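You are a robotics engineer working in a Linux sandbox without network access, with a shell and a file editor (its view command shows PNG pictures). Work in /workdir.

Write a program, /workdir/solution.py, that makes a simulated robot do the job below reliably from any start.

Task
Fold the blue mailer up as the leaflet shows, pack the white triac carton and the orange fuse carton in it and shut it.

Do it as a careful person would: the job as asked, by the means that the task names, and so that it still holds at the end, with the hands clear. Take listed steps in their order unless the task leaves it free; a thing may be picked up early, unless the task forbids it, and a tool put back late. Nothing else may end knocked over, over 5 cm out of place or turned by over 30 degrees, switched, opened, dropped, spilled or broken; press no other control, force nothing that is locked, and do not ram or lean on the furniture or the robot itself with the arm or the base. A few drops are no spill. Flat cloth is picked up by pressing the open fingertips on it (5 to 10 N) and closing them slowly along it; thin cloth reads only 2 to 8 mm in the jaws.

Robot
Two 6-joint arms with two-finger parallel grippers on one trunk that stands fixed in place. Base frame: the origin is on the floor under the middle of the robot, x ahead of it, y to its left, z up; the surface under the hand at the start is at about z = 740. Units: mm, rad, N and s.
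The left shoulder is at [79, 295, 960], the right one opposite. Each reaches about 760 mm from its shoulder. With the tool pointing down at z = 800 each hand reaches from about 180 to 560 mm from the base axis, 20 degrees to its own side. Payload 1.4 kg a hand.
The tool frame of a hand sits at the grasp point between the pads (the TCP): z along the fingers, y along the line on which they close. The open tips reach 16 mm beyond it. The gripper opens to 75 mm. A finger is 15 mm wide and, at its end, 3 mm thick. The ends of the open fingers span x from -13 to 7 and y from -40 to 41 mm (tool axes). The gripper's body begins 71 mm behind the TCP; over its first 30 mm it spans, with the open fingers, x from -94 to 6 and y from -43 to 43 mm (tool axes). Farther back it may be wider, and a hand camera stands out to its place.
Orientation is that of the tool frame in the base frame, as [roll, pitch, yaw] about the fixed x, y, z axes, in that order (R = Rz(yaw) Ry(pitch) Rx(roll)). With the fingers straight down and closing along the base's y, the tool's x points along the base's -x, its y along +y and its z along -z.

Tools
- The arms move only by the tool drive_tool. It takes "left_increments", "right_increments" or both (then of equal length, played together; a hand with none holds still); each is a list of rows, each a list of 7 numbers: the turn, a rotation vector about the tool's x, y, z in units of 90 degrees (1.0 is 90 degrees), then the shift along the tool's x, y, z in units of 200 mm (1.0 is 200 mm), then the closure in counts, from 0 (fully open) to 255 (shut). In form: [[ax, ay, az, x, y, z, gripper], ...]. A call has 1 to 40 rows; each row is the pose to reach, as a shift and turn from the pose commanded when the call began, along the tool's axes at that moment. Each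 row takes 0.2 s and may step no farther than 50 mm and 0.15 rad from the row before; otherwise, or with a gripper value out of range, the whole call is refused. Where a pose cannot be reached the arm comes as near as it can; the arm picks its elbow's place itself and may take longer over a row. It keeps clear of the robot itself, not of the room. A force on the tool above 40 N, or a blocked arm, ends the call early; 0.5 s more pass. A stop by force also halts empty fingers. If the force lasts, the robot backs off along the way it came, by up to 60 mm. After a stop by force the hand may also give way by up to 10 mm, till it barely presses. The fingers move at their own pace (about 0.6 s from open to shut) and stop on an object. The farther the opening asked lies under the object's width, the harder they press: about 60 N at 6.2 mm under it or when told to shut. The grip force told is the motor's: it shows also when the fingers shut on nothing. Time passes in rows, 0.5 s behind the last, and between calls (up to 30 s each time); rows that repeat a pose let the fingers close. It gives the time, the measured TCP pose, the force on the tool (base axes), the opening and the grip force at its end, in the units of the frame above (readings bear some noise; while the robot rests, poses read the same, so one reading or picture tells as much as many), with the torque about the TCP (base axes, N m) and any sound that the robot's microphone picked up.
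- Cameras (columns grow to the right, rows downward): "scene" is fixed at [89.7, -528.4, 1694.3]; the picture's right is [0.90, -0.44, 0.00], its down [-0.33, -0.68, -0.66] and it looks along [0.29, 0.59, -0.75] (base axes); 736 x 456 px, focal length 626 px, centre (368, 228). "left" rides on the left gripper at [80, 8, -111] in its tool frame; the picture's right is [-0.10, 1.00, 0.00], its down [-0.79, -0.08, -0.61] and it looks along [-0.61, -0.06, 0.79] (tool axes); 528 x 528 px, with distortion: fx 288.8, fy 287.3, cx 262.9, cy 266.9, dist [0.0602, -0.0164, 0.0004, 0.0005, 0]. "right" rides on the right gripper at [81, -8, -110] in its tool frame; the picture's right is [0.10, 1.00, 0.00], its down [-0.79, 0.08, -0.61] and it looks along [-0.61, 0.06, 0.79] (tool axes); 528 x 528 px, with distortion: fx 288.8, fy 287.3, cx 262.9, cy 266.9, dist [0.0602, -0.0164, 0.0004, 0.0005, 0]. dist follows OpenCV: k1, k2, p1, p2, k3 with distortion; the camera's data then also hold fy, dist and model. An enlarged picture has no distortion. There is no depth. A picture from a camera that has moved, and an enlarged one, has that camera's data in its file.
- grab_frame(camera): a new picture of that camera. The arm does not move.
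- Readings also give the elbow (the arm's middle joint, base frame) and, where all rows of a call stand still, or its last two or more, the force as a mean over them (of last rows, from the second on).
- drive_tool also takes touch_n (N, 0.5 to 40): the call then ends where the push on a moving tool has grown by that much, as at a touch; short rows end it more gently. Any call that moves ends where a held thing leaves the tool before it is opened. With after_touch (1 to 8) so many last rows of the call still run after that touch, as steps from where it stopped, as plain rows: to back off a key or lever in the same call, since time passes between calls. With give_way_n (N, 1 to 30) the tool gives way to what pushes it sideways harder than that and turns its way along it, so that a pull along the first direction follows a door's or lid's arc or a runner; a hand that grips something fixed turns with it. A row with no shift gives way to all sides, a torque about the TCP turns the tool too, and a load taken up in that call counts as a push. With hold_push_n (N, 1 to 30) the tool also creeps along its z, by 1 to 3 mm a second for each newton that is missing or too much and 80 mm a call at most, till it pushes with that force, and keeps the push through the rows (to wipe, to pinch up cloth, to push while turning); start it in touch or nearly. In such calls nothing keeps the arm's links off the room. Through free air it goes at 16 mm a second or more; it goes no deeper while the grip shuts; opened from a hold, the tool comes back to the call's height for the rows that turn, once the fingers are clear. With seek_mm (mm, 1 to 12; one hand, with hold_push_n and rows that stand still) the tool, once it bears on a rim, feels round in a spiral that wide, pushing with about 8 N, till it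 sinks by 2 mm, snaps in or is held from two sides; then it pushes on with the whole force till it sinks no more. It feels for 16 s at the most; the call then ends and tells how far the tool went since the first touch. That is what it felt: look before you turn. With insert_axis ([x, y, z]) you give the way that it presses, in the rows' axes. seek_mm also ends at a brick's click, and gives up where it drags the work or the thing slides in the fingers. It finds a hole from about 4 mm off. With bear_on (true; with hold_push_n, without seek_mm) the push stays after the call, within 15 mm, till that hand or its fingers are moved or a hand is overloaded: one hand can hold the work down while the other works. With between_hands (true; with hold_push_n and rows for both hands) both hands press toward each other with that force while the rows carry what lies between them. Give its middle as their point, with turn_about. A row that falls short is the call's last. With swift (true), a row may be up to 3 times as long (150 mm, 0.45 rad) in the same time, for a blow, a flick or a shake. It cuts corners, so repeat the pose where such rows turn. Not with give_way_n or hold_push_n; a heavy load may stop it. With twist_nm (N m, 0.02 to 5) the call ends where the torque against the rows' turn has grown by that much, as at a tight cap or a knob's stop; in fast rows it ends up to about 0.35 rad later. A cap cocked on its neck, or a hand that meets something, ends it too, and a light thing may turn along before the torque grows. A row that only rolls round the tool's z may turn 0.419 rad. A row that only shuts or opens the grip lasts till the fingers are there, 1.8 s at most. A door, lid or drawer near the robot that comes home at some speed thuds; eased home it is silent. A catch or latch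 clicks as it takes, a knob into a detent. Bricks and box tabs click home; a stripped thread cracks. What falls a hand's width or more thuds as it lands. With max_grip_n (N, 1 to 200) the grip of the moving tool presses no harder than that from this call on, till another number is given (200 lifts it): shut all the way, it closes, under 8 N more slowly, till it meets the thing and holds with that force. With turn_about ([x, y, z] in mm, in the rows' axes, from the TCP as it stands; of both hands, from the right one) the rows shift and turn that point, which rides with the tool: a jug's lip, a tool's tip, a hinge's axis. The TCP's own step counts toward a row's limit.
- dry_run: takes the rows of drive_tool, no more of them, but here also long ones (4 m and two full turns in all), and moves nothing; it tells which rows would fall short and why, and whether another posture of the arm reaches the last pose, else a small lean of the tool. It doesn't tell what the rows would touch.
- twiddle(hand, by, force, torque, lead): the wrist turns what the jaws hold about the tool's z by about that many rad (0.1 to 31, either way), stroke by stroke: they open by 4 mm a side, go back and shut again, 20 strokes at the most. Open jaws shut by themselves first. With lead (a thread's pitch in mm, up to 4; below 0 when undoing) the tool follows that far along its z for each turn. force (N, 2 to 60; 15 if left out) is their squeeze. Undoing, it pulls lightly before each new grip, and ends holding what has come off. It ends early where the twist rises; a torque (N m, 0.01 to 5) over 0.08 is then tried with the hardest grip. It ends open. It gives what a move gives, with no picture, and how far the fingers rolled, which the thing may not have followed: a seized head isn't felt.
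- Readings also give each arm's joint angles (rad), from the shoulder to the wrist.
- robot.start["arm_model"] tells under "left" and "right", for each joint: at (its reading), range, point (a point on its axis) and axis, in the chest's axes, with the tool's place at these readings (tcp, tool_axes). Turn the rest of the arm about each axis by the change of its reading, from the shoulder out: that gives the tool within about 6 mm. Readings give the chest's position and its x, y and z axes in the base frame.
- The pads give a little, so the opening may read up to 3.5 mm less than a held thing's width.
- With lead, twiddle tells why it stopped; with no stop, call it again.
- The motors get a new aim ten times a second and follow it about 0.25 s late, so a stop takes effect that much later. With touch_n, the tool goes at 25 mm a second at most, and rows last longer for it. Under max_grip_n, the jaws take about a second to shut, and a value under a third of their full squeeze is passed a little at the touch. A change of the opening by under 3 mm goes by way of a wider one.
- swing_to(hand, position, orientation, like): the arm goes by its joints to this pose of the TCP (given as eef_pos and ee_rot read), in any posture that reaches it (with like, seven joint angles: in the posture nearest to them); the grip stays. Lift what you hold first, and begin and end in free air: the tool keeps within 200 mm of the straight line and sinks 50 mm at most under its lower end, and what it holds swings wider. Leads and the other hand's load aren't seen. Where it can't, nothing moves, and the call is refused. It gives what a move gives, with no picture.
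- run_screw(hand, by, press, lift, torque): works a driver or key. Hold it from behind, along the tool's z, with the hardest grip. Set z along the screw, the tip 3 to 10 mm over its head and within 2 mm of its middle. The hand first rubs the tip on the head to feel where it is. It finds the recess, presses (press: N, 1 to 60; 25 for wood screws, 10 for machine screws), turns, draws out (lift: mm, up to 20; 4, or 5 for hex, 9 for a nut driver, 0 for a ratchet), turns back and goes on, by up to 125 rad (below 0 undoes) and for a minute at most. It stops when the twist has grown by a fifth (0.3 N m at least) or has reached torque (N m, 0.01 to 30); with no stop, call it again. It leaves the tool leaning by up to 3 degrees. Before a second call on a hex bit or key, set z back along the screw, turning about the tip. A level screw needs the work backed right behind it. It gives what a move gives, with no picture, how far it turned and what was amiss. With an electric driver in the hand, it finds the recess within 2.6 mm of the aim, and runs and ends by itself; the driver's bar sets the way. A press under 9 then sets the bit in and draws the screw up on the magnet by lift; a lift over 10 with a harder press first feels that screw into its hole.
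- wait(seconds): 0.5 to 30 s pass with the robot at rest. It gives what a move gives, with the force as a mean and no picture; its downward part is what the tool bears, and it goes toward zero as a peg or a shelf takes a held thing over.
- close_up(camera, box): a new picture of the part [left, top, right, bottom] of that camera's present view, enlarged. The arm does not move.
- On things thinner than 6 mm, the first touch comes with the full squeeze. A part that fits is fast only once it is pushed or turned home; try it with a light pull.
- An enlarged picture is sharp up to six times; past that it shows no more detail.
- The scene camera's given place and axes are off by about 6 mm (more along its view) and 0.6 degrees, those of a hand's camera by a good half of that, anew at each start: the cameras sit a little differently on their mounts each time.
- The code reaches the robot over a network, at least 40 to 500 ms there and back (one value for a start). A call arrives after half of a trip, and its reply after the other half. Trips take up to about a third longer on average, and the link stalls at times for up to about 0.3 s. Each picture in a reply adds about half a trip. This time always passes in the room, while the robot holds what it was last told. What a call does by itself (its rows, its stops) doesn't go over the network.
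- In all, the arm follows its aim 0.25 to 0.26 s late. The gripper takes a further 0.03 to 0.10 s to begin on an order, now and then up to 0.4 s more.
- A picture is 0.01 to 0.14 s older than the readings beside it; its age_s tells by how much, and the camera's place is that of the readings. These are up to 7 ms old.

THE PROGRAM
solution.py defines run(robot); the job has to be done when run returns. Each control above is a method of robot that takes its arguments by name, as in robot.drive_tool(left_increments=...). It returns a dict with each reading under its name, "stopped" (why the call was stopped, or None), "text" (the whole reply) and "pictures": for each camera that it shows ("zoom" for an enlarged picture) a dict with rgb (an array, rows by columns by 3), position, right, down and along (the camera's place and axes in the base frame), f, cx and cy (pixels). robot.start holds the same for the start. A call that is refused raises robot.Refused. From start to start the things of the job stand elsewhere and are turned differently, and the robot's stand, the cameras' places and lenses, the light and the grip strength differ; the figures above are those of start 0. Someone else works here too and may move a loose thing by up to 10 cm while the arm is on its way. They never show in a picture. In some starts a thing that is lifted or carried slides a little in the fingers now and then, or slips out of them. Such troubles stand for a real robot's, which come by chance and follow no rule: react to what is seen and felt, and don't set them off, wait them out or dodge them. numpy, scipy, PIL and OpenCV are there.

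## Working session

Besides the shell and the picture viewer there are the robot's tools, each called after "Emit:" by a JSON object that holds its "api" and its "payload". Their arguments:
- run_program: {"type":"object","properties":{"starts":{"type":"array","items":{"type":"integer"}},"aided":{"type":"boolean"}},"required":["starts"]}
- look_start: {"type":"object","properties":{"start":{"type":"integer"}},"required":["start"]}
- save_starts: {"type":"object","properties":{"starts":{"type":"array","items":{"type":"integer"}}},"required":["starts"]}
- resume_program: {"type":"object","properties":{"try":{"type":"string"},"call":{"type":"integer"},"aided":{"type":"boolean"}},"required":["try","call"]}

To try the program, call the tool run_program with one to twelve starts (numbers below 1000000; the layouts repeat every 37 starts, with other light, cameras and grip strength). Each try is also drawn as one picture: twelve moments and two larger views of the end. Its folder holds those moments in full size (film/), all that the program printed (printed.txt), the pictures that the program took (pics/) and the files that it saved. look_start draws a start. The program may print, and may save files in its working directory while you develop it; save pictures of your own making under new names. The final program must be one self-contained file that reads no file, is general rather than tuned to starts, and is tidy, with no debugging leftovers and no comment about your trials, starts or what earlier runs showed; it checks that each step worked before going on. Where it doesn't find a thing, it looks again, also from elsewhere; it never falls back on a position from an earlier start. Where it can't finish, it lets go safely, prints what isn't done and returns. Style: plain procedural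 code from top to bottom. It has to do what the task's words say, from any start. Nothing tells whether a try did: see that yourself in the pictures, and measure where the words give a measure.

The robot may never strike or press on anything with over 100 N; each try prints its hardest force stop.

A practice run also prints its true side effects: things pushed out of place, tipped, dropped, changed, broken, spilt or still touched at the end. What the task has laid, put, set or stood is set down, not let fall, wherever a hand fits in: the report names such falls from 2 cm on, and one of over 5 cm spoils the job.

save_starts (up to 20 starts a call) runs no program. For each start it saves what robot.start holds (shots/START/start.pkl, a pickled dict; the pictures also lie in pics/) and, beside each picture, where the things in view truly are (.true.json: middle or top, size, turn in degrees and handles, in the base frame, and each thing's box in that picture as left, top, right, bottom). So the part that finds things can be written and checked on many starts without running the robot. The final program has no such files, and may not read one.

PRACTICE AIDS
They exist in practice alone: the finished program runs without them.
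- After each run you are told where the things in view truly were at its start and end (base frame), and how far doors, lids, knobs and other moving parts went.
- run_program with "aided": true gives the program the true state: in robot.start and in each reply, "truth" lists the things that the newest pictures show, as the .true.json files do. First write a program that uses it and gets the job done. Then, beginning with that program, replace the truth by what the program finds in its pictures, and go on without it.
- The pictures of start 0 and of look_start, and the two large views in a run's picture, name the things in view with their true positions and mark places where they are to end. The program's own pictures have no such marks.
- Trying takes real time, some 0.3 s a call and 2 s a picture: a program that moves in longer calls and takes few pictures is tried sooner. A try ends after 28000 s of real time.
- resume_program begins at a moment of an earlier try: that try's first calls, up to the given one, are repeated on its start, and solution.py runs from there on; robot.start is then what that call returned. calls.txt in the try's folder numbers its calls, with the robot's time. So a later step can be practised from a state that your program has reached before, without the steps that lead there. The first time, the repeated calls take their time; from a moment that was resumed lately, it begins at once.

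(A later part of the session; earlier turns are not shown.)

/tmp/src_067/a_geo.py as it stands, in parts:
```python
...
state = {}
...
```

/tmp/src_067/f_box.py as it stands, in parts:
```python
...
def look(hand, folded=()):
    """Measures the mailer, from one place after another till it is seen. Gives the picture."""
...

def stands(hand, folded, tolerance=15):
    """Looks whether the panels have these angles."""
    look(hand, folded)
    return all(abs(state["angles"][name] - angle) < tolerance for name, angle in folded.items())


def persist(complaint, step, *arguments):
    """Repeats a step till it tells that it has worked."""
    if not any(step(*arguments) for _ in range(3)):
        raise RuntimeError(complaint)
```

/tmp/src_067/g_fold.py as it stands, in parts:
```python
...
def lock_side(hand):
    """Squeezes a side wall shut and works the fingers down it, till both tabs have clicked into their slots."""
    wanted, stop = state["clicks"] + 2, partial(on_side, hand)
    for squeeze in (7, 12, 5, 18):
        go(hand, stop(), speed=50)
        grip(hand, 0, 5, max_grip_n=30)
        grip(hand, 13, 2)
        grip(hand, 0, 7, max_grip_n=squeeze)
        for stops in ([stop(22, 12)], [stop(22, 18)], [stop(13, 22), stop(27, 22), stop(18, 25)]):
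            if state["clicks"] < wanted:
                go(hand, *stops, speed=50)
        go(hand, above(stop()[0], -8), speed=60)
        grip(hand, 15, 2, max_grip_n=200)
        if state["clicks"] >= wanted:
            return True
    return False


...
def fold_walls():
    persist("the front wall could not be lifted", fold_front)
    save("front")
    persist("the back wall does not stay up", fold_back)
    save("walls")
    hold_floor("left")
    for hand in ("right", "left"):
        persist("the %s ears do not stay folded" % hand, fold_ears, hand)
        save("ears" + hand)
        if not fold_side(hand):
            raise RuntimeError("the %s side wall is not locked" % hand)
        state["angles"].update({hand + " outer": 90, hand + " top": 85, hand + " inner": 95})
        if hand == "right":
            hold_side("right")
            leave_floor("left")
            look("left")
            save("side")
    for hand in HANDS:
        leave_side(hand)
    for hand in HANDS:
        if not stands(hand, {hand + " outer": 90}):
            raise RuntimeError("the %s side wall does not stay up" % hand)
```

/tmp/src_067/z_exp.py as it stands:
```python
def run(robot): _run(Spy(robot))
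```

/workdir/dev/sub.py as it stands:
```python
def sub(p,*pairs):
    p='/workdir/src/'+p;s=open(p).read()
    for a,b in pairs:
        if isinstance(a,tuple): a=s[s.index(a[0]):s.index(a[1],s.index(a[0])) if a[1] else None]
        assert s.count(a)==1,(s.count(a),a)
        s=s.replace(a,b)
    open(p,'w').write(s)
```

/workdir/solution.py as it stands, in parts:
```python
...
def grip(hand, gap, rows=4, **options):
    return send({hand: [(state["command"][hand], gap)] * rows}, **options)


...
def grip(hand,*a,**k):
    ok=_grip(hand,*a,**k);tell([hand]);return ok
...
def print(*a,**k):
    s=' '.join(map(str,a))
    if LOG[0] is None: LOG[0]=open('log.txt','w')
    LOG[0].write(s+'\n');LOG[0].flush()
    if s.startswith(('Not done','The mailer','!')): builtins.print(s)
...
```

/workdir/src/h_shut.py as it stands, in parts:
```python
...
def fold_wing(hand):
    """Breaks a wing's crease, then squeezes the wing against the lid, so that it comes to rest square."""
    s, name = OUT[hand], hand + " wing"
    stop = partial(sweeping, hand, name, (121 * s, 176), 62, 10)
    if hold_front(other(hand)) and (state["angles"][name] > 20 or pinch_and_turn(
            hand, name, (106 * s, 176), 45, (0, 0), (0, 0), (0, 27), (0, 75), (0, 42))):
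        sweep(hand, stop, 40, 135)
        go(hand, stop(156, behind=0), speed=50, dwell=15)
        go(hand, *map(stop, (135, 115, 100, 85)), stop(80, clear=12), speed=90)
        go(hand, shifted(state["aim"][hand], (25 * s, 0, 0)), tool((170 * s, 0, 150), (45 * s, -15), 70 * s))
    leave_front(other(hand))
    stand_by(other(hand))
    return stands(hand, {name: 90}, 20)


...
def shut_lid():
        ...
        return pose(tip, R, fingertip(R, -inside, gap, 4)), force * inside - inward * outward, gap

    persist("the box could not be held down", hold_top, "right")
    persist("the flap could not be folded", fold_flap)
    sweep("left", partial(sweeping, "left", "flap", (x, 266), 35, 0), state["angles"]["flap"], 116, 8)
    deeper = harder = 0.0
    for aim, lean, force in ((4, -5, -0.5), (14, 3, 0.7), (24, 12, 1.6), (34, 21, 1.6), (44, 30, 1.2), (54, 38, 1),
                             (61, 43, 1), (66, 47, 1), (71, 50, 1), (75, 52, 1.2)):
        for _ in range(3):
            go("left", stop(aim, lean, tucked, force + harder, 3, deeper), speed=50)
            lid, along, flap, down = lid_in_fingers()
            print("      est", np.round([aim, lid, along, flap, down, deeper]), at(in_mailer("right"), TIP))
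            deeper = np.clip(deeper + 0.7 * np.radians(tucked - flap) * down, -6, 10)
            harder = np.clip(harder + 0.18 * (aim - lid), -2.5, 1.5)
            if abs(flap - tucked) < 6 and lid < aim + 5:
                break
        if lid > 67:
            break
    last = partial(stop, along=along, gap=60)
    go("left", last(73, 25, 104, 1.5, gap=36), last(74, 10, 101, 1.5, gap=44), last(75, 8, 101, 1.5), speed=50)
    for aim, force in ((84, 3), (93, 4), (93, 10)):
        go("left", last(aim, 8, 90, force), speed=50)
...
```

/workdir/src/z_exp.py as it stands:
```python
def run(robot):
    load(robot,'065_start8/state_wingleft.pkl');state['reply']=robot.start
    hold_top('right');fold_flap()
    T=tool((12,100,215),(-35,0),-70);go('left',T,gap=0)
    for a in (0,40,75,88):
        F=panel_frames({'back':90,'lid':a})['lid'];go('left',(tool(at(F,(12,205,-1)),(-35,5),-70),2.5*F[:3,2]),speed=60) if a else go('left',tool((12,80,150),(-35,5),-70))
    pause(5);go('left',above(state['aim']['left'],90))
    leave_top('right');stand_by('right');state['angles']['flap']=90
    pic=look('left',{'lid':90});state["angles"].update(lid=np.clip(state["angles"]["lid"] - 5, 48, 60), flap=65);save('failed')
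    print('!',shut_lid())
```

```bash
cd /workdir; sed -n '/SAVED earsright/,/SAVED side/p' runs/067_start48/log.txt | cut -c1-150 | sed -n '/lock_side/,$p' | head -50;  sed -n '/SAVED earsleft/,/SAVED box/p' runs/067_start11/log.txt | cut -c1-150 | sed -n '/lock_side/,$p' | head -36
```

```text
lock_side:1616 #245 r [87 -5 26] off [-3 11  1] F [ 1 -2  2] g16.8/7 Rinner=89 Rtop=80
lock_side:1617 #246 r [88 -5 26] off [-2 10  2] F [ 0 -2  2] g14.1/25 Rinner=99 Rtop=72
lock_side:1618 #247 r [88 -5 26] off [-2 10  2] F [ 0 -2  2] g14.1/7 
lock_side:1619 #248 r [88 -5 26] off [-2 10  1] F [ 0 -2  2] g14.1/6 
lock_side:1622 #249 r [90 -5 26] off [ 0 10  1] F [  0  -1 -10] g14.1/6 
lock_side:1622 #250 r [91 -6 22] off [ 1  9 -3] F [  0  -1 -15] g14.4/9 
lock_side:1622 #251 r [ 92 -13   2] off [  2   2 -23] F [  1  -2 -15] g14.4/5 Rinner=105 Rtop=70
lock_side:1623 #252 r [ 90 -10   7] off [  0   5 -10] F [ 1 -3  5] g14.1/3 
lock_side:1624 #253 r [ 90 -14  15] off [ 0  1 -2] F [ 0 -1  2] g15.0/0 
lock_side:1616 #254 r [ 91 -16  23] off [ 1 -1 -2] F [0 0 1] g15.0/0 
lock_side:1617 #255 r [ 92 -16  23] off [ 2 -1 -2] F [0 0 1] g8.7/35 Rinner=110
lock_side:1618 #256 r [ 92 -16  23] off [ 2 -1 -2] F [0 0 1] g12.6/0 
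lock_side:1619 #257 r [ 92 -16  24] off [ 2 -1 -1] F [0 0 0] g8.7/26 
lock_side:1622 #258 r [ 93 -17  23] off [ 3 -2 -2] F [  0   0 -12] g8.7/26 
lock_side:1622 #259 r [ 94 -17  22] off [ 4 -2 -2] F [  0   0 -18] g8.7/26 
lock_side:1622 #260 r [ 95 -17  20] off [ 5 -1 -5] F [  0  -1 -23] g9.0/27 Rinner=105 Rtop=75
lock_side:1623 #261 r [ 92 -16  21] off [ 2 -1  4] F [ 0  1 -2] g8.7/27 
lock_side:1624 #262 r [ 92 -15  20] off [2 0 3] F [0 0 0] g14.7/0 Rinner=103
lock_side:1616 #263 r [ 92 -16  22] off [ 2 -1 -3] F [0 0 1] g14.7/0 
lock_side:1617 #264 r [ 92 -16  22] off [ 2 -1 -3] F [0 0 1] g8.7/29 Rtop=77
lock_side:1618 #265 r [ 92 -16  22] off [ 2 -1 -3] F [0 0 1] g12.9/0 
lock_side:1619 #266 r [ 92 -16  22] off [ 2 -1 -3] F [0 0 1] g8.7/36 
lock_side:1622 #267 r [ 93 -17  21] off [ 3 -2 -3] F [  0   0 -11] g8.7/36 
lock_side:1622 #268 r [ 94 -18  21] off [ 4 -2 -4] F [  0   0 -17] g8.7/36 
   NOTE #269 ['heard: click, click']
lock_side:1622 #269 r [ 95 -19   3] off [  5  -4 -22] F [  1  -2 -17] g9.3/7 Rinner=97 Rtop=84
lock_side:1623 #270 r [ 92 -18   5] off [  2  -3 -12] F [ 0 -1  4] g9.3/7 
lock_side:1624 #271 r [ 91 -17  11] off [ 1 -1 -6] F [ 0 -1  3] g15.3/0 
hold_side:1631 #272 r [ 90 -17  23] off [ 0 -2 -2] F [0 0 1] g15.3/0 
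hold_side:1632 #273 r [ 92 -17  24] off [ 2 -2 -1] F [0 0 0] g8.7/56 
hold_side:1633 #274 r [ 94 -18  22] off [ 4 -3 -3] F [  0   0 -20] g8.7/56 
draw_back:1353 #275 l [-164  -10   95] off [-1  0  1] F [ 1  0 -1] g0.0/40 
view_box:1278 #276 l [-165   -9  112] off [-2  1  2] F [ 1  1 -2] g0.0/41 
view_box:1279 #277 l [-102  -69  184] off [0 0 1] F [ 0  0 -1] g75.0/0 
  MEASURE #278 l True moved [ 1.3 -4.1 -0.2] {} err [1.5 1.1 0.3]
stand_by:1272 #279 l [-219  -20  129] off [ 1  0 -1] F [0 0 2] g75.0/0 
SAVED side call 279 t 599.7
lock_side:1616 #255 l [-89  -2  29] off [ 1 13  4] F [ 0 -2  1] g16.0/4 blue[396, 110, 743, -89, 1]
lock_side:1617 #256 l [-90  -3  29] off [ 0 12  4] F [ 0 -2  0] g8.7/34 Linner=110 Ltop=70
lock_side:1618 #257 l [-91  -9  28] off [-1  6  3] F [ 0  0 -1] g12.7/0 
lock_side:1619 #258 l [-91 -10  28] off [-1  6  3] F [ 0  0 -1] g8.7/27 Linner=112 Ltop=68
lock_side:1622 #259 l [-92 -11  25] off [-2  4  0] F [  0   0 -12] g8.7/26 blue[395, 110, 741, -89, 0]
lock_side:1622 #260 l [-93 -12  24] off [-3  3 -1] F [  0   0 -18] g8.7/27 
lock_side:1622 #261 l [-95 -13  21] off [-5  2 -4] F [  0  -2 -21] g8.7/28 Linner=109 Ltop=71
lock_side:1623 #262 l [-92 -10  22] off [-2  6  5] F [ 1  1 -5] g8.7/28 
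lock_side:1624 #263 l [-91 -12  21] off [-1  3  4] F [ 1  1 -3] g14.8/0 
lock_side:1616 #264 l [-91 -16  24] off [-1 -1 -1] F [0 0 1] g14.8/0 
lock_side:1617 #265 l [-92 -16  25] off [-2 -1  0] F [ 1  0 -1] g8.6/39 
lock_side:1618 #266 l [-91 -15  26] off [-1  0  1] F [ 1  0 -2] g13.7/0 
lock_side:1619 #267 l [-92 -15  26] off [-2  0  2] F [ 1  1 -2] g8.7/25 Linner=113 Ltop=67
lock_side:1622 #268 l [-93 -16  23] off [-3 -1 -1] F [  1   0 -12] g8.7/26 
lock_side:1622 #269 l [-93 -17  23] off [-3 -2 -2] F [  1   0 -17] g8.7/26 
lock_side:1622 #270 l [-94 -19  18] off [-4 -3 -7] F [  0  -2 -19] g8.7/26 Linner=108 Ltop=72
lock_side:1623 #271 l [-92 -15  20] off [-2  0  3] F [ 1  1 -3] g8.7/26 
lock_side:1624 #272 l [-91 -15  19] off [-1  0  2] F [ 0  0 -1] g14.8/0 Linner=105 Ltop=74
lock_side:1616 #273 l [-91 -18  25] off [-1 -3  0] F [0 0 0] g14.8/0 
lock_side:1617 #274 l [-92 -18  25] off [-2 -3  0] F [ 1  0 -1] g8.7/28 Ltop=76
lock_side:1618 #275 l [-92 -18  26] off [-2 -2  1] F [ 1  1 -1] g12.7/0 Linner=103
lock_side:1619 #276 l [-92 -17  26] off [-2 -2  1] F [ 1  1 -1] g9.1/9 
lock_side:1622 #277 l [-93 -19  23] off [-3 -4 -2] F [  0   0 -11] g9.3/9 Ltop=77
   NOTE #278 ['heard: click, click']
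lock_side:1622 #278 l [-94 -22  19] off [-4 -6 -6] F [  0  -1 -14] g9.3/6 Linner=100 Ltop=80
lock_side:1623 #279 l [-92 -20  16] off [-2 -5 -1] F [0 0 0] g9.3/6 
lock_side:1624 #280 l [-92 -19  16] off [-2 -4 -1] F [0 0 0] g15.4/0 
leave_side:1638 #281 l [-92 -19  16] off [-2 -4 -1] F [0 0 1] g15.4/0 
leave_side:1639 #282 l [-92 -19  16] off [-2 -4 -1] F [0 0 1] g26.4/0 
leave_side:1641 #283 l [-191  -25   96] off [-1  0  1] F [ 0  0 -1] g26.4/0 
leave_side:1638 #284 r [ 87 -15  22] off [ 1  1 -3] F [0 0 2] g8.6/56 
leave_side:1639 #285 r [ 87 -15  22] off [ 1  1 -3] F [0 0 2] g25.6/0 Rinner=95
leave_side:1641 #286 r [183 -26  93] off [-2  0 -1] F [0 0 0] g25.6/0 
view_box:1278 #287 l [-191  -27  110] off [-1 -2  0] F [0 0 0] g26.4/0 
view_box:1279 #289 l [-102  -71  183] off [ 0 -1  0] F [0 0 1] g74.9/0 
  MEASURE #290 l True moved [-0.1  0.3  0.1] {'Louter': 90} err [ 1.2 -0.3  0.4]
```

```bash
cd /workdir; cat > dev/locktab.py <<'E'
import sys,re
for d in sys.argv[1:]:
    src=open(d+'/solution.py').read().split('\n');out='';A={}
    for l in open(d+'/log.txt'):
        for k,v in re.findall(r'(\w+)=(-?\d+)',l): A[k]=int(v)
        if 'heard' in l and 'click' in l: out+=' CLICK%d'%l.count('click')
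        m=re.match(r'lock_side:(\d+) #\d+ (\w) \[ *(-?\d+) +(-?\d+) +(-?\d+)\].* g([\d.]+)/(\d+)',l)
        if not m: continue
        c=src[int(m[1])-1];H=m[2].upper()
        if 'max_grip_n=30' in c: out+='\n   %s hard %s/%s'%(m[2],m[6],m[7])
        if 'grip(hand, 13' in c: out+=' open %s'%m[6]
        if 'max_grip_n=squeeze' in c: out+=' soft %s/%s top%d y%s:'%(m[6],m[7],A[H+'top'],m[4])
        if '*stops' in c: out+=' z%s/%s t%d'%(m[5],m[7],A[H+'top'])
    print(d[5:],out)
E
python3 dev/locktab.py runs/067_start* runs/065_start1[1-5]
```

```text
067_start11 
   r hard 8.6/39 open 12.7 soft 10.4/6 top68 y-8: z23/8 t68 CLICK2 z4/29 t83
   l hard 8.7/34 open 12.7 soft 8.7/27 top68 y-10: z25/26 t68 z24/27 t68 z21/28 t71
   l hard 8.6/39 open 13.7 soft 8.7/25 top67 y-15: z23/26 t67 z23/26 t67 z18/26 t72
   l hard 8.7/28 open 12.7 soft 9.1/9 top76 y-17: z23/9 t77 CLICK2 z19/6 t80
067_start16 
   r hard 8.7/36 open 12.9 soft 9.9/9 top69 y-8: z24/9 t69 CLICK2 z8/7 t85
   l hard 8.7/33 open 12.7 soft 8.6/37 top68 y-10: z24/37 t68 z23/37 t68 CLICK2 z8/7 t81
067_start19 
   r hard 8.6/32 open 12.6 soft 9.0/9 top69 y-15: CLICK2 z22/10 t80
   l hard 8.6/32 open 12.6 soft 10.5/5 top70 y-16: z19/6 t70 z14/7 t70 z2/26 t78
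   l hard 8.8/34 open 12.8 CLICK2 soft 8.8/26 top80 y-20:
067_start37 
   r hard 8.6/37 open 13.5 soft 8.6/29 top70 y-10: z25/29 t70 z24/29 t70 z19/29 t75
   r hard 8.9/29 open 12.9 soft 9.2/9 top78 y-14: CLICK2 z22/10 t80
   l hard 8.6/39 open 13.5 soft 8.6/37 top73 y-11: z24/37 t73 z23/37 t73 z19/37 t76
   l hard 8.9/31 open 12.9 soft 8.9/29 top78 y-16: z22/29 t78 z21/29 t78 CLICK2 z18/29 t80
067_start38 
   r hard 9.0/28 open 12.8 soft 9.3/8 top70 y-12: z21/9 t80 CLICK2 z16/11 t80
   l hard 9.0/27 open 12.8 soft 8.6/42 top70 y-10: z26/42 t70 z25/42 t70 CLICK2 z9/10 t84
067_start39 
   r hard 8.8/28 open 12.8 soft 8.8/23 top70 y-12: z23/22 t70 z21/22 t70 CLICK2 z15/23 t80
   l hard 8.8/29 open 12.8 soft 9.6/9 top78 y-11: CLICK2 z25/9 t81
067_start40 
   r hard 9.0/27 open 12.8 soft 9.6/11 top70 y-12: z23/10 t70 z20/6 t77 CLICK2 z0/7 t82
   l hard 8.6/35 open 12.5 soft 9.3/6 top70 y-15: CLICK2 z21/7 t80
067_start43 
   r hard 8.8/30 open 12.7 soft 8.8/24 top70 y-3: z26/24 t70 z25/24 t70 CLICK2 z20/25 t80
   l hard 8.8/32 open 12.7 soft 9.1/9 top70 y-13: z23/8 t70 CLICK2 z21/9 t80
067_start44 
   r hard 8.8/33 open 12.8 soft 8.8/22 top70 y-11: z24/21 t70 z22/21 t70 CLICK2 z15/22 t80
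   l hard 8.6/33 open 12.8 soft 9.2/8 top70 y-16: CLICK2 z21/9 t80
067_start46 
   r hard 8.7/34 open 12.6 soft 10.6/6 top69 y-14: z23/6 t69 CLICK2 z3/26 t81
   l hard 8.7/32 open 12.6 soft 8.7/21 top68 y-17: z21/22 t68 z21/21 t68 CLICK2 z17/22 t80
067_start47 
   r hard 8.7/27 open 12.8 soft 9.0/9 top70 y-12: z24/11 t77 CLICK2 z14/9 t83
   l hard 8.7/35 open 12.5 soft 10.1/4 top71 y-16: z22/5 t71 CLICK2 z5/31 t81
067_start48 
   r hard 14.1/25 open 14.1 soft 14.1/6 top72 y-5: z26/6 t72 z22/9 t72 z2/5 t70
   r hard 8.7/35 open 12.6 soft 8.7/26 top70 y-16: z23/26 t70 z22/26 t70 z20/27 t75
   r hard 8.7/29 open 12.9 soft 8.7/36 top77 y-16: z21/36 t77 z21/36 t77 CLICK2 z3/7 t84
   l hard 8.7/27 open 13.8 soft 12.6/6 top70 y-6: z26/6 t70 z23/8 t70 z3/3 t70
   l hard 8.4/39 open 12.6 soft 8.7/22 top70 y-18: z19/22 t70 z19/22 t70 z16/23 t73
   l hard 8.7/27 open 12.9 soft 9.3/9 top76 y-15: z24/8 t76 z23/10 t78 CLICK2 z15/31 t81
065_start11 
   r hard 8.7/39 open 12.7 soft 8.7/26 top70 y-9: z25/27 t70 z25/27 t70 z20/27 t76
   r hard 8.7/27 open 12.7 soft 8.9/27 top78 y-15: z23/27 t78 z22/27 t78 CLICK2 z19/27 t80
   l hard 8.7/33 open 12.7 soft 8.7/26 top70 y-10: z25/26 t70 z24/26 t70 z20/26 t76
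   l hard 8.7/35 open 12.7 soft 8.9/29 top78 y-15: z25/29 t78 z24/30 t78 CLICK2 z20/30 t80
065_start12 
   r hard 8.9/31 open 12.9 soft 8.9/23 top70 y-11: z25/24 t70 z24/23 t70 z20/24 t77
   r hard 8.9/36 open 12.6 soft 8.9/18 top78 y-16: z20/19 t78 z20/19 t78 CLICK2 z16/20 t78
   l hard 8.9/34 open 12.6 soft 8.9/25 top67 y-14: z24/25 t67 z24/25 t67 z22/26 t78
   l hard 8.9/37 open 12.9 soft 9.2/18 top80 y-16: z25/18 t80 CLICK2 z25/18 t80
065_start13 
   r hard 8.9/28 open 12.7 soft 8.9/23 top71 y-9: z24/24 t71 z23/23 t71 CLICK2 z20/24 t80
   l hard 8.9/29 open 14.1 soft 14.0/6 top73 y-5: z25/7 t73 z22/8 t73 z15/8 t72
   l hard 8.6/35 open 12.7 soft 8.8/24 top69 y-13: z24/24 t69 z23/24 t69 z20/24 t74
   l hard 8.8/30 open 12.8 soft 9.3/8 top77 y-17: z22/9 t77 z21/8 t79 CLICK2 z15/30 t82
065_start14 
   r hard 9.0/26 open 12.9 soft 9.4/8 top70 y-10: z23/9 t78 CLICK2 z20/10 t81
   l hard 12.3/23 open 14.6 soft 14.6/6 top74 y-5: z27/6 t74 z24/8 t74 z13/7 t74
   l hard 8.6/36 open 12.6 soft 8.8/25 top70 y-15: z23/26 t70 z22/26 t70 z19/26 t73
   l hard 8.8/28 open 12.7 soft 9.4/9 top77 y-17: z24/9 t77 z22/9 t77 CLICK2 z16/31 t82
065_start15 
   r hard 8.7/35 open 12.6 soft 9.2/9 top69 y-10: z22/10 t77 CLICK2 z4/6 t82
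   l hard 8.7/26 open 13.4 soft 8.7/22 top68 y-7: z26/22 t68 z26/22 t68 z21/24 t79
   l hard 9.0/27 open 12.9 soft 9.2/9 top79 y-15: z24/9 t79 CLICK2 z23/9 t80
```

```bash
cd /workdir; python3 - <<'E'
exec(open('dev/sub.py').read())
sub('g_fold.py',('for squeeze in (7, 12, 5, 18):','for squeeze in (7, 7, 5, 12, 7, 5, 18):'),
('''        grip(hand, 13, 2)
        grip(hand, 0, 7, max_grip_n=squeeze)
''','''        for _ in range(3):
            grip(hand, 13, 2)
            grip(hand, 0, 7, max_grip_n=squeeze)
            if state["reply"][hand + "_finger_force"] < squeeze + 8:
                break
'''))
sub('f_box.py',('for _ in range(3)):\n        raise RuntimeError(complaint)','for _ in range(4)):\n        raise RuntimeError(complaint)'))
sub('h_shut.py',('''    return stands(hand, {name: 90}, 20)
''','''    look(hand, {name: 90})
    state["angles"][name] = min(state["angles"][name], 92)
    return state["angles"][name] > 68
'''))
sub('f_box.py',(('def stands(','def persist'),''))
sub('g_fold.py',('''        if not stands(hand, {hand + " outer": 90}):
''','''        look(hand, {hand + " outer": 90})
        if state["angles"][hand + " outer"] < 75:
'''))
E
grep -n "stands(" src/*.py; cp dev/z_full.py src/z_exp.py; ./build.sh; timeout 600 python3 dev/dry2.py "[(359,128,-88),(401,118,-88)]"; sed -n '/^def fold_flap/,/^def lid_in/p' src/h_shut.py
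```

```text
(359, 128, -88)
      est [  4.   1.  90. 118.  37.   0.] [88. -0. 64.]
      est [ 14.  11.  89. 118.  37.   0.] [88. -0. 64.]
      est [ 24.  21.  88. 118.  37.   0.] [88. -0. 64.]
      est [ 34.  31.  88. 118.  37.   0.] [88. -0. 64.]
      est [ 44.  41.  87. 118.  37.   0.] [88. -0. 64.]
      est [ 54.  51.  86. 118.  37.   0.] [88. -0. 64.]
      est [ 61.  58.  85. 118.  37.   0.] [88. -0. 64.]
      est [ 66.  63.  84. 118.  37.   0.] [88. -0. 64.]
      est [ 71.  68.  83. 118.  37.   0.] [88. -0. 64.]
<genexpr> fold_front scoop r:1376 0 | rails-guard -7 finger-guard 6
fold_box fold_walls fold_side l:1594 9 | arms 7
fold_wing leave_front draw_back l:1347 12 | joint 7
(401, 118, -88)
      est [  4.   1.  90. 118.  37.   0.] [88.  0. 64.]
      est [ 14.  11.  89. 118.  37.   0.] [88.  0. 64.]
      est [ 24.  21.  88. 118.  37.   0.] [88.  0. 64.]
      est [ 34.  31.  88. 118.  37.   0.] [88.  0. 64.]
      est [ 44.  41.  87. 118.  37.   0.] [88.  0. 64.]
      est [ 54.  51.  86. 118.  37.   0.] [88.  0. 64.]
      est [ 61.  58.  85. 118.  37.   0.] [88.  0. 64.]
      est [ 66.  63.  84. 118.  37.   0.] [88.  0. 64.]
      est [ 71.  68.  83. 118.  37.   0.] [88.  0. 64.]
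persist <genexpr> fold_front r:1429 0 | lean -4
persist <genexpr> fold_front r:1433 0 | lean -4
fold_box fold_walls fold_side l:1594 9 | arms 7
def fold_flap():
    """Creases the flap as far as the wrist can turn, and further by leaning the lid back."""
    lid, flap = state["angles"]["lid"], state["angles"]["flap"]
    lean = np.interp(lid, [10, 50], [22, 36])
    travel("left", tool((-130, 20, 250), (-35, -10), -70), dwell=0)
    if pinch_and_turn("left", "flap", (-20, 250), 42, (lid, flap), (min(lid, 22), min(flap, 35)), (10, 27), (0, 60),
                      (-lean, 80 + lean), (-2, 30 + lean)):
        state["angles"].update(lid=0, flap=30 + lean)
        return True
    look("left")
    return False


def lid_in_fingers():
```

Emit:
{"api": "run_program", "payload": {"starts": [40,37,41,42,45,49,50,51,52,53,54,55], "aided": true}}

```text
start 40: the program ran to its end; ended at 951 s after 464 calls; force stops 0; side effects: none; picture: runs/072_start40/film.png
truly, at the start (base frame, mm): blue mailer middle [392.0, 69.0, 741.0], turned -108.0 degrees; white triac carton middle [323.0, -235.0, 749.0], turned -163.0 degrees; blue mailer inside top [395.0, 68.0, 743.0], turned -108.0 degrees; orange fuse carton middle [423.0, -232.0, 749.0], turned 35.0 degrees; blue mailer front wall middle [309.0, 96.0, 741.0], turned to 0.0 degrees (shut 90.0, open 0.0); blue mailer right front ear middle [274.0, -13.0, 741.0], turned to -0.0 degrees (shut 90.0, open 0.0); blue mailer right outer wall middle [353.0, -49.0, 741.0], turned to -0.0 degrees (shut 90.0, open 0.0); blue mailer left front ear middle [346.0, 205.0, 741.0], turned to -0.0 degrees (shut 90.0, open 0.0); blue mailer right inner wall middle [332.0, -113.0, 741.0], turned to 0.0 degrees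 (shut 90.0, open 0.0); blue mailer right wall top middle [342.0, -81.0, 741.0], turned to 0.0 degrees (shut 90.0, open 0.0); blue mailer left outer wall middle [431.0, 187.0, 741.0], turned to -0.0 degrees (shut 90.0, open 0.0); scorched processor middle [335.0, -325.0, 757.0], turned -90.0 degrees; blue mailer back wall middle [474.0, 41.0, 741.0], turned to -0.0 degrees (shut 90.0, open 0.0); blue mailer right back ear middle [437.0, -67.0, 741.0], turned to 0.0 degrees (shut 90.0, open 0.0); chip stand middle [335.0, -325.0, 747.0], turned -90.0 degrees; blue mailer left wall top middle [441.0, 219.0, 741.0], turned to 0.0 degrees (shut 90.0, open 0.0)
truly, at the end (base frame, mm): white triac carton middle [394.0, 150.0, 752.0], turned -175.0 degrees; scorched processor middle [335.0, -325.0, 757.0], turned -90.0 degrees; scrap tray middle [335.0, -505.0, 751.0], turned -90.0 degrees; chip stand middle [335.0, -325.0, 747.0], turned -90.0 degrees; blue mailer left wall top middle [384.0, 206.0, 803.0], turned to 81.0 degrees (shut 90.0, open 0.0); red thumb nut middle [503.0, -470.0, 790.0], turned -90.0 degrees; red thumb nut middle [503.0, -370.0, 790.0], turned -90.0 degrees; finned cooler middle [503.0, -420.0, 780.0], turned -90.0 degrees; blue mailer left front ear middle [351.0, 204.0, 772.0], turned to 89.5 degrees (shut 90.0, open 0.0); blue mailer left outer wall middle [384.0, 210.0, 772.0], turned to 89.6 degrees (shut 90.0, open 0.0); processor middle [503.0, -420.0, 764.0], turned -90.0 degrees; blue mailer left inner wall middle [384.0, 203.0, 774.0], turned to 98.2 degrees (shut 90.0, open 0.0); mainboard middle [495.0, -420.0, 760.0], turned -90.0 degrees; blue mailer left lid wing middle [385.0, 198.0, 778.0], turned to 91.2 degrees (shut 90.0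, open 0.0); cartridge fuse middle [369.0, -680.0, 751.0], turned -90.0 degrees; fuse rest middle [390.0, -680.0, 745.0], turned -90.0 degrees
truly, parts that move: blue mailer front wall turns from 90 (shut) to 0 (open) degrees: 0 at the start, 0 to 146.2 on the way, 86.9 at the end; blue mailer right front ear turns from 90 (shut) to 0 (open) degrees: -0 at the start, -19.6 to 151.8 on the way, 89.5 at the end; blue mailer right outer wall turns from 90 (shut) to 0 (open) degrees: -0 at the start, -0 to 90.4 on the way, 89.5 at the end; blue mailer left front ear turns from 90 (shut) to 0 (open) degrees: -0 at the start, -27.4 to 152.7 on the way, 89.5 at the end; blue mailer right inner wall turns from 90 (shut) to 0 (open) degrees: 0 at the start, -0.1 to 110.1 on the way, 93.6 at the end; blue mailer right wall top turns from 90 (shut) to 0 (open) degrees: 0 at the start, -0.1 to 98.9 on the way, 85.7 at the end; blue mailer left outer wall turns from 90 (shut) to 0 (open) degrees: -0 at the start, -0.7 to 90.4 on the way, 89.6 at the end; blue mailer back wall turns from 90 (shut) to 0 (open) degrees: -0 at the start, -0 to 147.9 on the way, 91.3 at the end
The mailer is folded, packed and shut.

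start 37: the program ran to its end; ended at 366 s after 222 calls; force stops 0; side effects: none; picture: runs/072_start37/film.png
truly, at the start (base frame, mm): blue mailer middle [379.0, 131.0, 741.0], turned -107.0 degrees; white triac carton middle [344.0, -134.0, 749.0], turned 2.0 degrees; blue mailer inside top [383.0, 130.0, 743.0], turned -107.0 degrees; orange fuse carton middle [470.0, -114.0, 749.0], turned -42.0 degrees; blue mailer front wall middle [296.0, 157.0, 741.0], turned to 0.0 degrees (shut 90.0, open 0.0); cartridge fuse middle [369.0, -580.0, 751.0], turned -90.0 degrees; cartridge fuse middle [413.0, -580.0, 751.0], turned -90.0 degrees; fuse rest middle [390.0, -580.0, 745.0], turned -90.0 degrees; scrap tray middle [335.0, -405.0, 751.0], turned -90.0 degrees; blue mailer right front ear middle [263.0, 47.0, 741.0], turned to -0.0 degrees (shut 90.0, open 0.0); blue mailer right outer wall middle [342.0, 13.0, 741.0], turned to -0.0 degrees (shut 90.0, open 0.0); blue mailer left front ear middle [331.0, 266.0, 741.0], turned to -0.0 degrees (shut 90.0, open 0.0); ring choke middle [365.0, -650.0, 746.0], turned -90.0 degrees; blue mailer right wall top middle [333.0, -20.0, 741.0], turned to 0.0 degrees (shut 90.0, open 0.0); blue mailer back wall middle [462.0, 106.0, 741.0], turned to -0.0 degrees (shut 90.0, open 0.0); blue mailer left outer wall middle [415.0, 250.0, 741.0], turned to -0.0 degrees (shut 90.0, open 0.0)
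truly, at the end (base frame, mm): blue mailer middle [379.0, 131.0, 741.0], turned -107.0 degrees; white triac carton middle [539.0, -184.0, 749.0], turned 14.0 degrees; blue mailer inside top [383.0, 130.0, 743.0], turned -107.0 degrees; orange fuse carton middle [436.0, -105.0, 749.0], turned 27.0 degrees; scrap tray middle [335.0, -405.0, 751.0], turned -90.0 degrees; blue mailer left front ear middle [331.0, 266.0, 741.0], turned to -0.0 degrees (shut 90.0, open 0.0); cartridge fuse middle [369.0, -580.0, 751.0], turned -90.0 degrees; scorched processor middle [335.0, -225.0, 757.0], turned -90.0 degrees; blue mailer left inner wall middle [435.0, 314.0, 741.0], turned to 0.0 degrees (shut 90.0, open 0.0); fuse rest middle [390.0, -580.0, 745.0], turned -90.0 degrees; chip stand middle [335.0, -225.0, 747.0], turned -90.0 degrees; blue mailer left wall top middle [425.0, 282.0, 741.0], turned to 0.0 degrees (shut 90.0, open 0.0); cartridge fuse middle [413.0, -580.0, 751.0], turned -90.0 degrees; red thumb nut middle [503.0, -370.0, 790.0], turned -90.0 degrees; blue mailer left outer wall middle [415.0, 250.0, 741.0], turned to -0.0 degrees (shut 90.0, open 0.0); finned cooler middle [503.0, -320.0, 780.0], turned -90.0 degrees
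truly, parts that move: blue mailer front wall turns from 90 (shut) to 0 (open) degrees: 0 at the start, 0 to 0 on the way, 0 at the end; blue mailer right front ear turns from 90 (shut) to 0 (open) degrees: -0 at the start, -0 to -0 on the way, -0 at the end; blue mailer right outer wall turns from 90 (shut) to 0 (open) degrees: -0 at the start, -0 to -0 on the way, -0 at the end; blue mailer left front ear turns from 90 (shut) to 0 (open) degrees: -0 at the start, -0 to -0 on the way, -0 at the end; blue mailer right wall top turns from 90 (shut) to 0 (open) degrees: 0 at the start, 0 to 0 on the way, 0 at the end; blue mailer back wall turns from 90 (shut) to 0 (open) degrees: -0 at the start, -0 to -0 on the way, -0 at the end; blue mailer left outer wall turns from 90 (shut) to 0 (open) degrees: -0 at the start, -0 to -0 on the way, -0 at the end; blue mailer left back ear turns from 90 (shut) to 0 (open) degrees: 0 at the start, 0 to 0 on the way, 0 at the end
Not done: fold the mailer, pack the cartons, shut the lid (the cartons could not be put where they can be gripped).

start 41: the program ran to its end; ended at 984 s after 485 calls; force stops 0; side effects: none; picture: runs/072_start41/film.png
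truly, at the start (base frame, mm): blue mailer middle [475.0, 79.0, 741.0], turned -51.0 degrees; white triac carton middle [632.0, -191.0, 749.0], turned 2.0 degrees; blue mailer inside top [478.0, 82.0, 743.0], turned -51.0 degrees; orange fuse carton middle [458.0, -148.0, 749.0], turned 18.0 degrees; scorched processor middle [435.0, -325.0, 757.0], turned -90.0 degrees; chip stand middle [435.0, -325.0, 747.0], turned -90.0 degrees; blue mailer right front ear middle [480.0, -64.0, 741.0], turned to -0.0 degrees (shut 90.0, open 0.0); blue mailer front wall middle [407.0, 25.0, 741.0], turned to 0.0 degrees (shut 90.0, open 0.0); blue mailer left inner wall middle [355.0, 229.0, 741.0], turned to 0.0 degrees (shut 90.0, open 0.0); blue mailer left wall top middle [376.0, 203.0, 741.0], turned to 0.0 degrees (shut 90.0, open 0.0); blue mailer left front ear middle [336.0, 115.0, 741.0], turned to -0.0 degrees (shut 90.0, open 0.0); blue mailer left back ear middle [469.0, 223.0, 741.0], turned to 0.0 degrees (shut 90.0, open 0.0); blue mailer left lid wing middle [544.0, 269.0, 741.0], turned to 0.0 degrees (shut 90.0, open 0.0); blue mailer right outer wall middle [552.0, -17.0, 741.0], turned to -0.0 degrees (shut 90.0, open 0.0); blue mailer right wall top middle [573.0, -44.0, 741.0], turned to 0.0 degrees (shut 90.0, open 0.0); blue mailer left outer wall middle [397.0, 176.0, 741.0], turned to -0.0 degrees (shut 90.0, open 0.0)
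truly, at the end (base frame, mm): scorched processor middle [435.0, -325.0, 757.0], turned -90.0 degrees; scrap tray middle [435.0, -505.0, 751.0], turned -90.0 degrees; blue mailer left wall top middle [389.0, 222.0, 803.0], turned to 80.3 degrees (shut 90.0, open 0.0); chip stand middle [435.0, -325.0, 747.0], turned -90.0 degrees; blue mailer left front ear middle [357.0, 221.0, 771.0], turned to 89.5 degrees (shut 90.0, open 0.0); blue mailer left outer wall middle [389.0, 225.0, 772.0], turned to 89.6 degrees (shut 90.0, open 0.0); blue mailer left inner wall middle [389.0, 218.0, 774.0], turned to 99.0 degrees (shut 90.0, open 0.0); blue mailer left lid wing middle [391.0, 213.0, 778.0], turned to 92.0 degrees (shut 90.0, open 0.0); blue mailer front wall middle [333.0, 131.0, 772.0], turned to 89.2 degrees (shut 90.0, open 0.0); blue mailer tuck flap middle [337.0, 131.0, 771.0], turned to 87.7 degrees (shut 90.0, open 0.0); blue mailer lid middle [391.0, 132.0, 800.0], turned to 91.8 degrees (shut 90.0, open 0.0); red thumb nut middle [603.0, -370.0, 790.0], turned -90.0 degrees; red thumb nut middle [603.0, -470.0, 790.0], turned -90.0 degrees; finned cooler middle [603.0, -420.0, 780.0], turned -90.0 degrees; cartridge fuse middle [469.0, -680.0, 751.0], turned -90.0 degrees; blue mailer back wall middle [446.0, 132.0, 772.0], turned to 90.6 degrees (shut 90.0, open 0.0)
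truly, parts that move: blue mailer right front ear turns from 90 (shut) to 0 (open) degrees: -0 at the start, -19.8 to 150.5 on the way, 89.5 at the end; blue mailer front wall turns from 90 (shut) to 0 (open) degrees: 0 at the start, -0.6 to 146.2 on the way, 89.2 at the end; blue mailer left inner wall turns from 90 (shut) to 0 (open) degrees: 0 at the start, 0 to 113.4 on the way, 99 at the end; blue mailer left wall top turns from 90 (shut) to 0 (open) degrees: 0 at the start, 0 to 98.3 on the way, 80.3 at the end; blue mailer left front ear turns from 90 (shut) to 0 (open) degrees: -0 at the start, -27.5 to 155.9 on the way, 89.5 at the end; blue mailer left back ear turns from 90 (shut) to 0 (open) degrees: 0 at the start, -26.3 to 150.9 on the way, 89.5 at the end; blue mailer left lid wing turns from 90 (shut) to 0 (open) degrees: 0 at the start, 0 to 161.6 on the way, 92 at the end; blue mailer right outer wall turns from 90 (shut) to 0 (open) degrees: -0 at the start, -0 to 90.4 on the way, 89.6 at the end
The mailer is folded, packed and shut.

start 42: the program ran to its end; ended at 972 s after 486 calls; force stops 0; side effects: none; picture: runs/072_start42/film.png
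truly, at the start (base frame, mm): blue mailer middle [368.0, 197.0, 741.0], turned -80.0 degrees; white triac carton middle [314.0, -40.0, 749.0], turned 117.0 degrees; blue mailer inside top [372.0, 198.0, 743.0], turned -80.0 degrees; orange fuse carton middle [589.0, 28.0, 749.0], turned -171.0 degrees; blue mailer front wall middle [283.0, 183.0, 741.0], turned to 0.0 degrees (shut 90.0, open 0.0); blue mailer left front ear middle [264.0, 296.0, 741.0], turned to -0.0 degrees (shut 90.0, open 0.0); blue mailer left outer wall middle [347.0, 320.0, 741.0], turned to -0.0 degrees (shut 90.0, open 0.0); scrap tray middle [335.0, -355.0, 751.0], turned -90.0 degrees; blue mailer left wall top middle [342.0, 353.0, 741.0], turned to 0.0 degrees (shut 90.0, open 0.0); blue mailer back wall middle [454.0, 212.0, 741.0], turned to -0.0 degrees (shut 90.0, open 0.0); blue mailer left back ear middle [433.0, 325.0, 741.0], turned to 0.0 degrees (shut 90.0, open 0.0); blue mailer left inner wall middle [336.0, 386.0, 741.0], turned to 0.0 degrees (shut 90.0, open 0.0); cartridge fuse middle [369.0, -530.0, 751.0], turned -90.0 degrees; blue mailer right front ear middle [303.0, 70.0, 741.0], turned to -0.0 degrees (shut 90.0, open 0.0); blue mailer right outer wall middle [389.0, 75.0, 741.0], turned to -0.0 degrees (shut 90.0, open 0.0); fuse rest middle [390.0, -530.0, 745.0], turned -90.0 degrees
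truly, at the end (base frame, mm): white triac carton middle [400.0, 152.0, 752.0], turned 0.0 degrees; scrap tray middle [335.0, -355.0, 751.0], turned -90.0 degrees; cartridge fuse middle [369.0, -530.0, 751.0], turned -90.0 degrees; fuse rest middle [390.0, -530.0, 745.0], turned -90.0 degrees; cartridge fuse middle [413.0, -530.0, 751.0], turned -90.0 degrees; ring choke middle [365.0, -600.0, 746.0], turned -90.0 degrees; blue mailer left wall top middle [393.0, 207.0, 803.0], turned to 80.7 degrees (shut 90.0, open 0.0); blue mailer left front ear middle [360.0, 207.0, 772.0], turned to 89.5 degrees (shut 90.0, open 0.0); blue mailer left outer wall middle [393.0, 211.0, 772.0], turned to 89.6 degrees (shut 90.0, open 0.0); blue mailer left inner wall middle [393.0, 203.0, 774.0], turned to 98.5 degrees (shut 90.0, open 0.0); blue mailer left lid wing middle [397.0, 199.0, 778.0], turned to 91.0 degrees (shut 90.0, open 0.0); red thumb nut middle [503.0, -320.0, 790.0], turned -90.0 degrees; ring choke middle [425.0, -600.0, 746.0], turned -90.0 degrees; triac module middle [365.0, -665.0, 757.0], turned -90.0 degrees; scorched processor middle [335.0, -175.0, 757.0], turned -90.0 degrees; chip stand middle [335.0, -175.0, 747.0], turned -90.0 degrees
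truly, parts that move: blue mailer front wall turns from 90 (shut) to 0 (open) degrees: 0 at the start, 0 to 146.1 on the way, 87.3 at the end; blue mailer left front ear turns from 90 (shut) to 0 (open) degrees: -0 at the start, -27.2 to 153.7 on the way, 89.5 at the end; blue mailer left outer wall turns from 90 (shut) to 0 (open) degrees: -0 at the start, -0 to 90.4 on the way, 89.6 at the end; blue mailer left wall top turns from 90 (shut) to 0 (open) degrees: 0 at the start, 0 to 97.9 on the way, 80.7 at the end; blue mailer back wall turns from 90 (shut) to 0 (open) degrees: -0 at the start, -0 to 148.4 on the way, 88.3 at the end; blue mailer left back ear turns from 90 (shut) to 0 (open) degrees: 0 at the start, -28.6 to 149 on the way, 89.5 at the end; blue mailer left inner wall turns from 90 (shut) to 0 (open) degrees: 0 at the start, 0 to 112.9 on the way, 98.5 at the end; blue mailer right front ear turns from 90 (shut) to 0 (open) degrees: -0 at the start, -19.9 to 150.5 on the way, 89.5 at the end
The mailer is folded, packed and shut.

start 45: the program ran to its end; ended at 805 s after 431 calls; force stops 0; side effects: none; picture: runs/072_start45/film.png
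truly, at the start (base frame, mm): blue mailer middle [296.0, 40.0, 741.0], turned -97.0 degrees; white triac carton middle [394.0, -252.0, 749.0], turned -95.0 degrees; blue mailer inside top [300.0, 40.0, 743.0], turned -97.0 degrees; orange fuse carton middle [291.0, -244.0, 749.0], turned 77.0 degrees; scorched processor middle [285.0, -325.0, 757.0], turned -90.0 degrees; blue mailer right inner wall middle [273.0, -150.0, 741.0], turned to 0.0 degrees (shut 90.0, open 0.0); chip stand middle [285.0, -325.0, 747.0], turned -90.0 degrees; blue mailer right wall top middle [277.0, -117.0, 741.0], turned to 0.0 degrees (shut 90.0, open 0.0); blue mailer front wall middle [210.0, 51.0, 741.0], turned to -0.0 degrees (shut 90.0, open 0.0); red thumb nut middle [453.0, -370.0, 790.0], turned -90.0 degrees; blue mailer right back ear middle [367.0, -84.0, 741.0], turned to 0.0 degrees (shut 90.0, open 0.0); blue mailer right outer wall middle [281.0, -83.0, 741.0], turned to -0.0 degrees (shut 90.0, open 0.0); blue mailer back wall middle [383.0, 29.0, 741.0], turned to -0.0 degrees (shut 90.0, open 0.0); blue mailer right front ear middle [197.0, -63.0, 741.0], turned to -0.0 degrees (shut 90.0, open 0.0); blue mailer left outer wall middle [312.0, 163.0, 741.0], turned to -0.0 degrees (shut 90.0, open 0.0); blue mailer left front ear middle [226.0, 165.0, 741.0], turned to -0.0 degrees (shut 90.0, open 0.0)
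truly, at the end (base frame, mm): blue mailer middle [369.0, 128.0, 741.0], turned -88.0 degrees; white triac carton middle [463.0, -287.0, 749.0], turned -101.0 degrees; blue mailer inside top [373.0, 128.0, 743.0], turned -88.0 degrees; orange fuse carton middle [291.0, -244.0, 749.0], turned 77.0 degrees; scorched processor middle [285.0, -325.0, 757.0], turned -90.0 degrees; scrap tray middle [285.0, -505.0, 751.0], turned -90.0 degrees; chip stand middle [285.0, -325.0, 747.0], turned -90.0 degrees; red thumb nut middle [453.0, -370.0, 790.0], turned -90.0 degrees; red thumb nut middle [453.0, -470.0, 790.0], turned -90.0 degrees; finned cooler middle [453.0, -420.0, 780.0], turned -90.0 degrees; processor middle [453.0, -420.0, 764.0], turned -90.0 degrees; mainboard middle [445.0, -420.0, 760.0], turned -90.0 degrees; blue mailer left wall top middle [366.0, 218.0, 803.0], turned to 81.2 degrees (shut 90.0, open 0.0); blue mailer left lid wing middle [430.0, 234.0, 858.0], turned to 0.2 degrees (shut 90.0, open 0.0); blue mailer left front ear middle [332.0, 216.0, 772.0], turned to 89.5 degrees (shut 90.0, open 0.0); blue mailer left outer wall middle [366.0, 221.0, 772.0], turned to 89.6 degrees (shut 90.0, open 0.0)
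truly, parts that move: blue mailer right inner wall turns from 90 (shut) to 0 (open) degrees: 0 at the start, -0.1 to 113 on the way, 97.2 at the end; blue mailer right wall top turns from 90 (shut) to 0 (open) degrees: 0 at the start, -0.1 to 99.3 on the way, 82.9 at the end; blue mailer front wall turns from 90 (shut) to 0 (open) degrees: -0 at the start, -0 to 146.1 on the way, 85.6 at the end; blue mailer right back ear turns from 90 (shut) to 0 (open) degrees: 0 at the start, -27.8 to 153.4 on the way, 89.5 at the end; blue mailer right outer wall turns from 90 (shut) to 0 (open) degrees: -0 at the start, -0 to 90.4 on the way, 89.6 at the end; blue mailer back wall turns from 90 (shut) to 0 (open) degrees: -0 at the start, -0 to 147.9 on the way, 85.7 at the end; blue mailer right front ear turns from 90 (shut) to 0 (open) degrees: -0 at the start, -18.8 to 153.3 on the way, 89.5 at the end; blue mailer left outer wall turns from 90 (shut) to 0 (open) degrees: -0 at the start, -1.3 to 90.4 on the way, 89.6 at the end
Not done: pack the cartons, shut the lid (the cartons could not be put in the box).

start 49: the program ran to its end; ended at 1155 s after 489 calls; force stops 0; side effects: none; picture: runs/072_start49/film.png
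truly, at the start (base frame, mm): blue mailer middle [373.0, 214.0, 741.0], turned -107.0 degrees; white triac carton middle [450.0, -176.0, 749.0], turned -105.0 degrees; blue mailer inside top [377.0, 212.0, 743.0], turned -107.0 degrees; orange fuse carton middle [554.0, -33.0, 749.0], turned -46.0 degrees; scrap tray middle [335.0, -405.0, 751.0], turned -90.0 degrees; blue mailer front wall middle [290.0, 240.0, 741.0], turned to 0.0 degrees (shut 90.0, open 0.0); blue mailer left front ear middle [326.0, 349.0, 741.0], turned to -0.0 degrees (shut 90.0, open 0.0); blue mailer right front ear middle [257.0, 130.0, 741.0], turned to -0.0 degrees (shut 90.0, open 0.0); blue mailer left outer wall middle [410.0, 332.0, 741.0], turned to -0.0 degrees (shut 90.0, open 0.0); blue mailer right outer wall middle [336.0, 95.0, 741.0], turned to -0.0 degrees (shut 90.0, open 0.0); cartridge fuse middle [369.0, -580.0, 751.0], turned -90.0 degrees; red thumb nut middle [503.0, -370.0, 790.0], turned -90.0 degrees; blue mailer back wall middle [456.0, 187.0, 741.0], turned to -0.0 degrees (shut 90.0, open 0.0); blue mailer left wall top middle [420.0, 364.0, 741.0], turned to 0.0 degrees (shut 90.0, open 0.0); fuse rest middle [390.0, -580.0, 745.0], turned -90.0 degrees; blue mailer right wall top middle [326.0, 63.0, 741.0], turned to 0.0 degrees (shut 90.0, open 0.0)
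truly, at the end (base frame, mm): white triac carton middle [351.0, 166.0, 752.0], turned -177.0 degrees; scrap tray middle [335.0, -405.0, 751.0], turned -90.0 degrees; blue mailer left wall top middle [343.0, 221.0, 803.0], turned to 80.3 degrees (shut 90.0, open 0.0); cartridge fuse middle [369.0, -580.0, 751.0], turned -90.0 degrees; blue mailer left front ear middle [310.0, 219.0, 772.0], turned to 89.5 degrees (shut 90.0, open 0.0); scorched processor middle [335.0, -225.0, 757.0], turned -90.0 degrees; blue mailer left outer wall middle [343.0, 224.0, 772.0], turned to 89.6 degrees (shut 90.0, open 0.0); chip stand middle [335.0, -225.0, 747.0], turned -90.0 degrees; blue mailer left inner wall middle [344.0, 217.0, 774.0], turned to 98.9 degrees (shut 90.0, open 0.0); blue mailer left lid wing middle [346.0, 212.0, 778.0], turned to 93.1 degrees (shut 90.0, open 0.0); fuse rest middle [390.0, -580.0, 745.0], turned -90.0 degrees; red thumb nut middle [503.0, -370.0, 790.0], turned -90.0 degrees; cartridge fuse middle [413.0, -580.0, 751.0], turned -90.0 degrees; finned cooler middle [503.0, -320.0, 780.0], turned -90.0 degrees; processor middle [503.0, -320.0, 764.0], turned -90.0 degrees; ring choke middle [365.0, -650.0, 746.0], turned -90.0 degrees
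truly, parts that move: blue mailer front wall turns from 90 (shut) to 0 (open) degrees: 0 at the start, -0.2 to 146.8 on the way, 87 at the end; blue mailer left front ear turns from 90 (shut) to 0 (open) degrees: -0 at the start, -27.9 to 152.5 on the way, 89.5 at the end; blue mailer right front ear turns from 90 (shut) to 0 (open) degrees: -0 at the start, -26.9 to 153.5 on the way, 89.5 at the end; blue mailer left outer wall turns from 90 (shut) to 0 (open) degrees: -0 at the start, -0 to 90.4 on the way, 89.6 at the end; blue mailer right outer wall turns from 90 (shut) to 0 (open) degrees: -0 at the start, -0 to 90.4 on the way, 89.6 at the end; blue mailer back wall turns from 90 (shut) to 0 (open) degrees: -0 at the start, -0 to 146.9 on the way, 89.8 at the end; blue mailer left wall top turns from 90 (shut) to 0 (open) degrees: 0 at the start, 0 to 99.1 on the way, 80.3 at the end; blue mailer right wall top turns from 90 (shut) to 0 (open) degrees: 0 at the start, 0 to 98.5 on the way, 81.2 at the end
The mailer is folded, packed and shut.

start 50: the program ran to its end; ended at 903 s after 474 calls; force stops 1, the hardest at 40 N; side effects: none; picture: runs/072_start50/film.png
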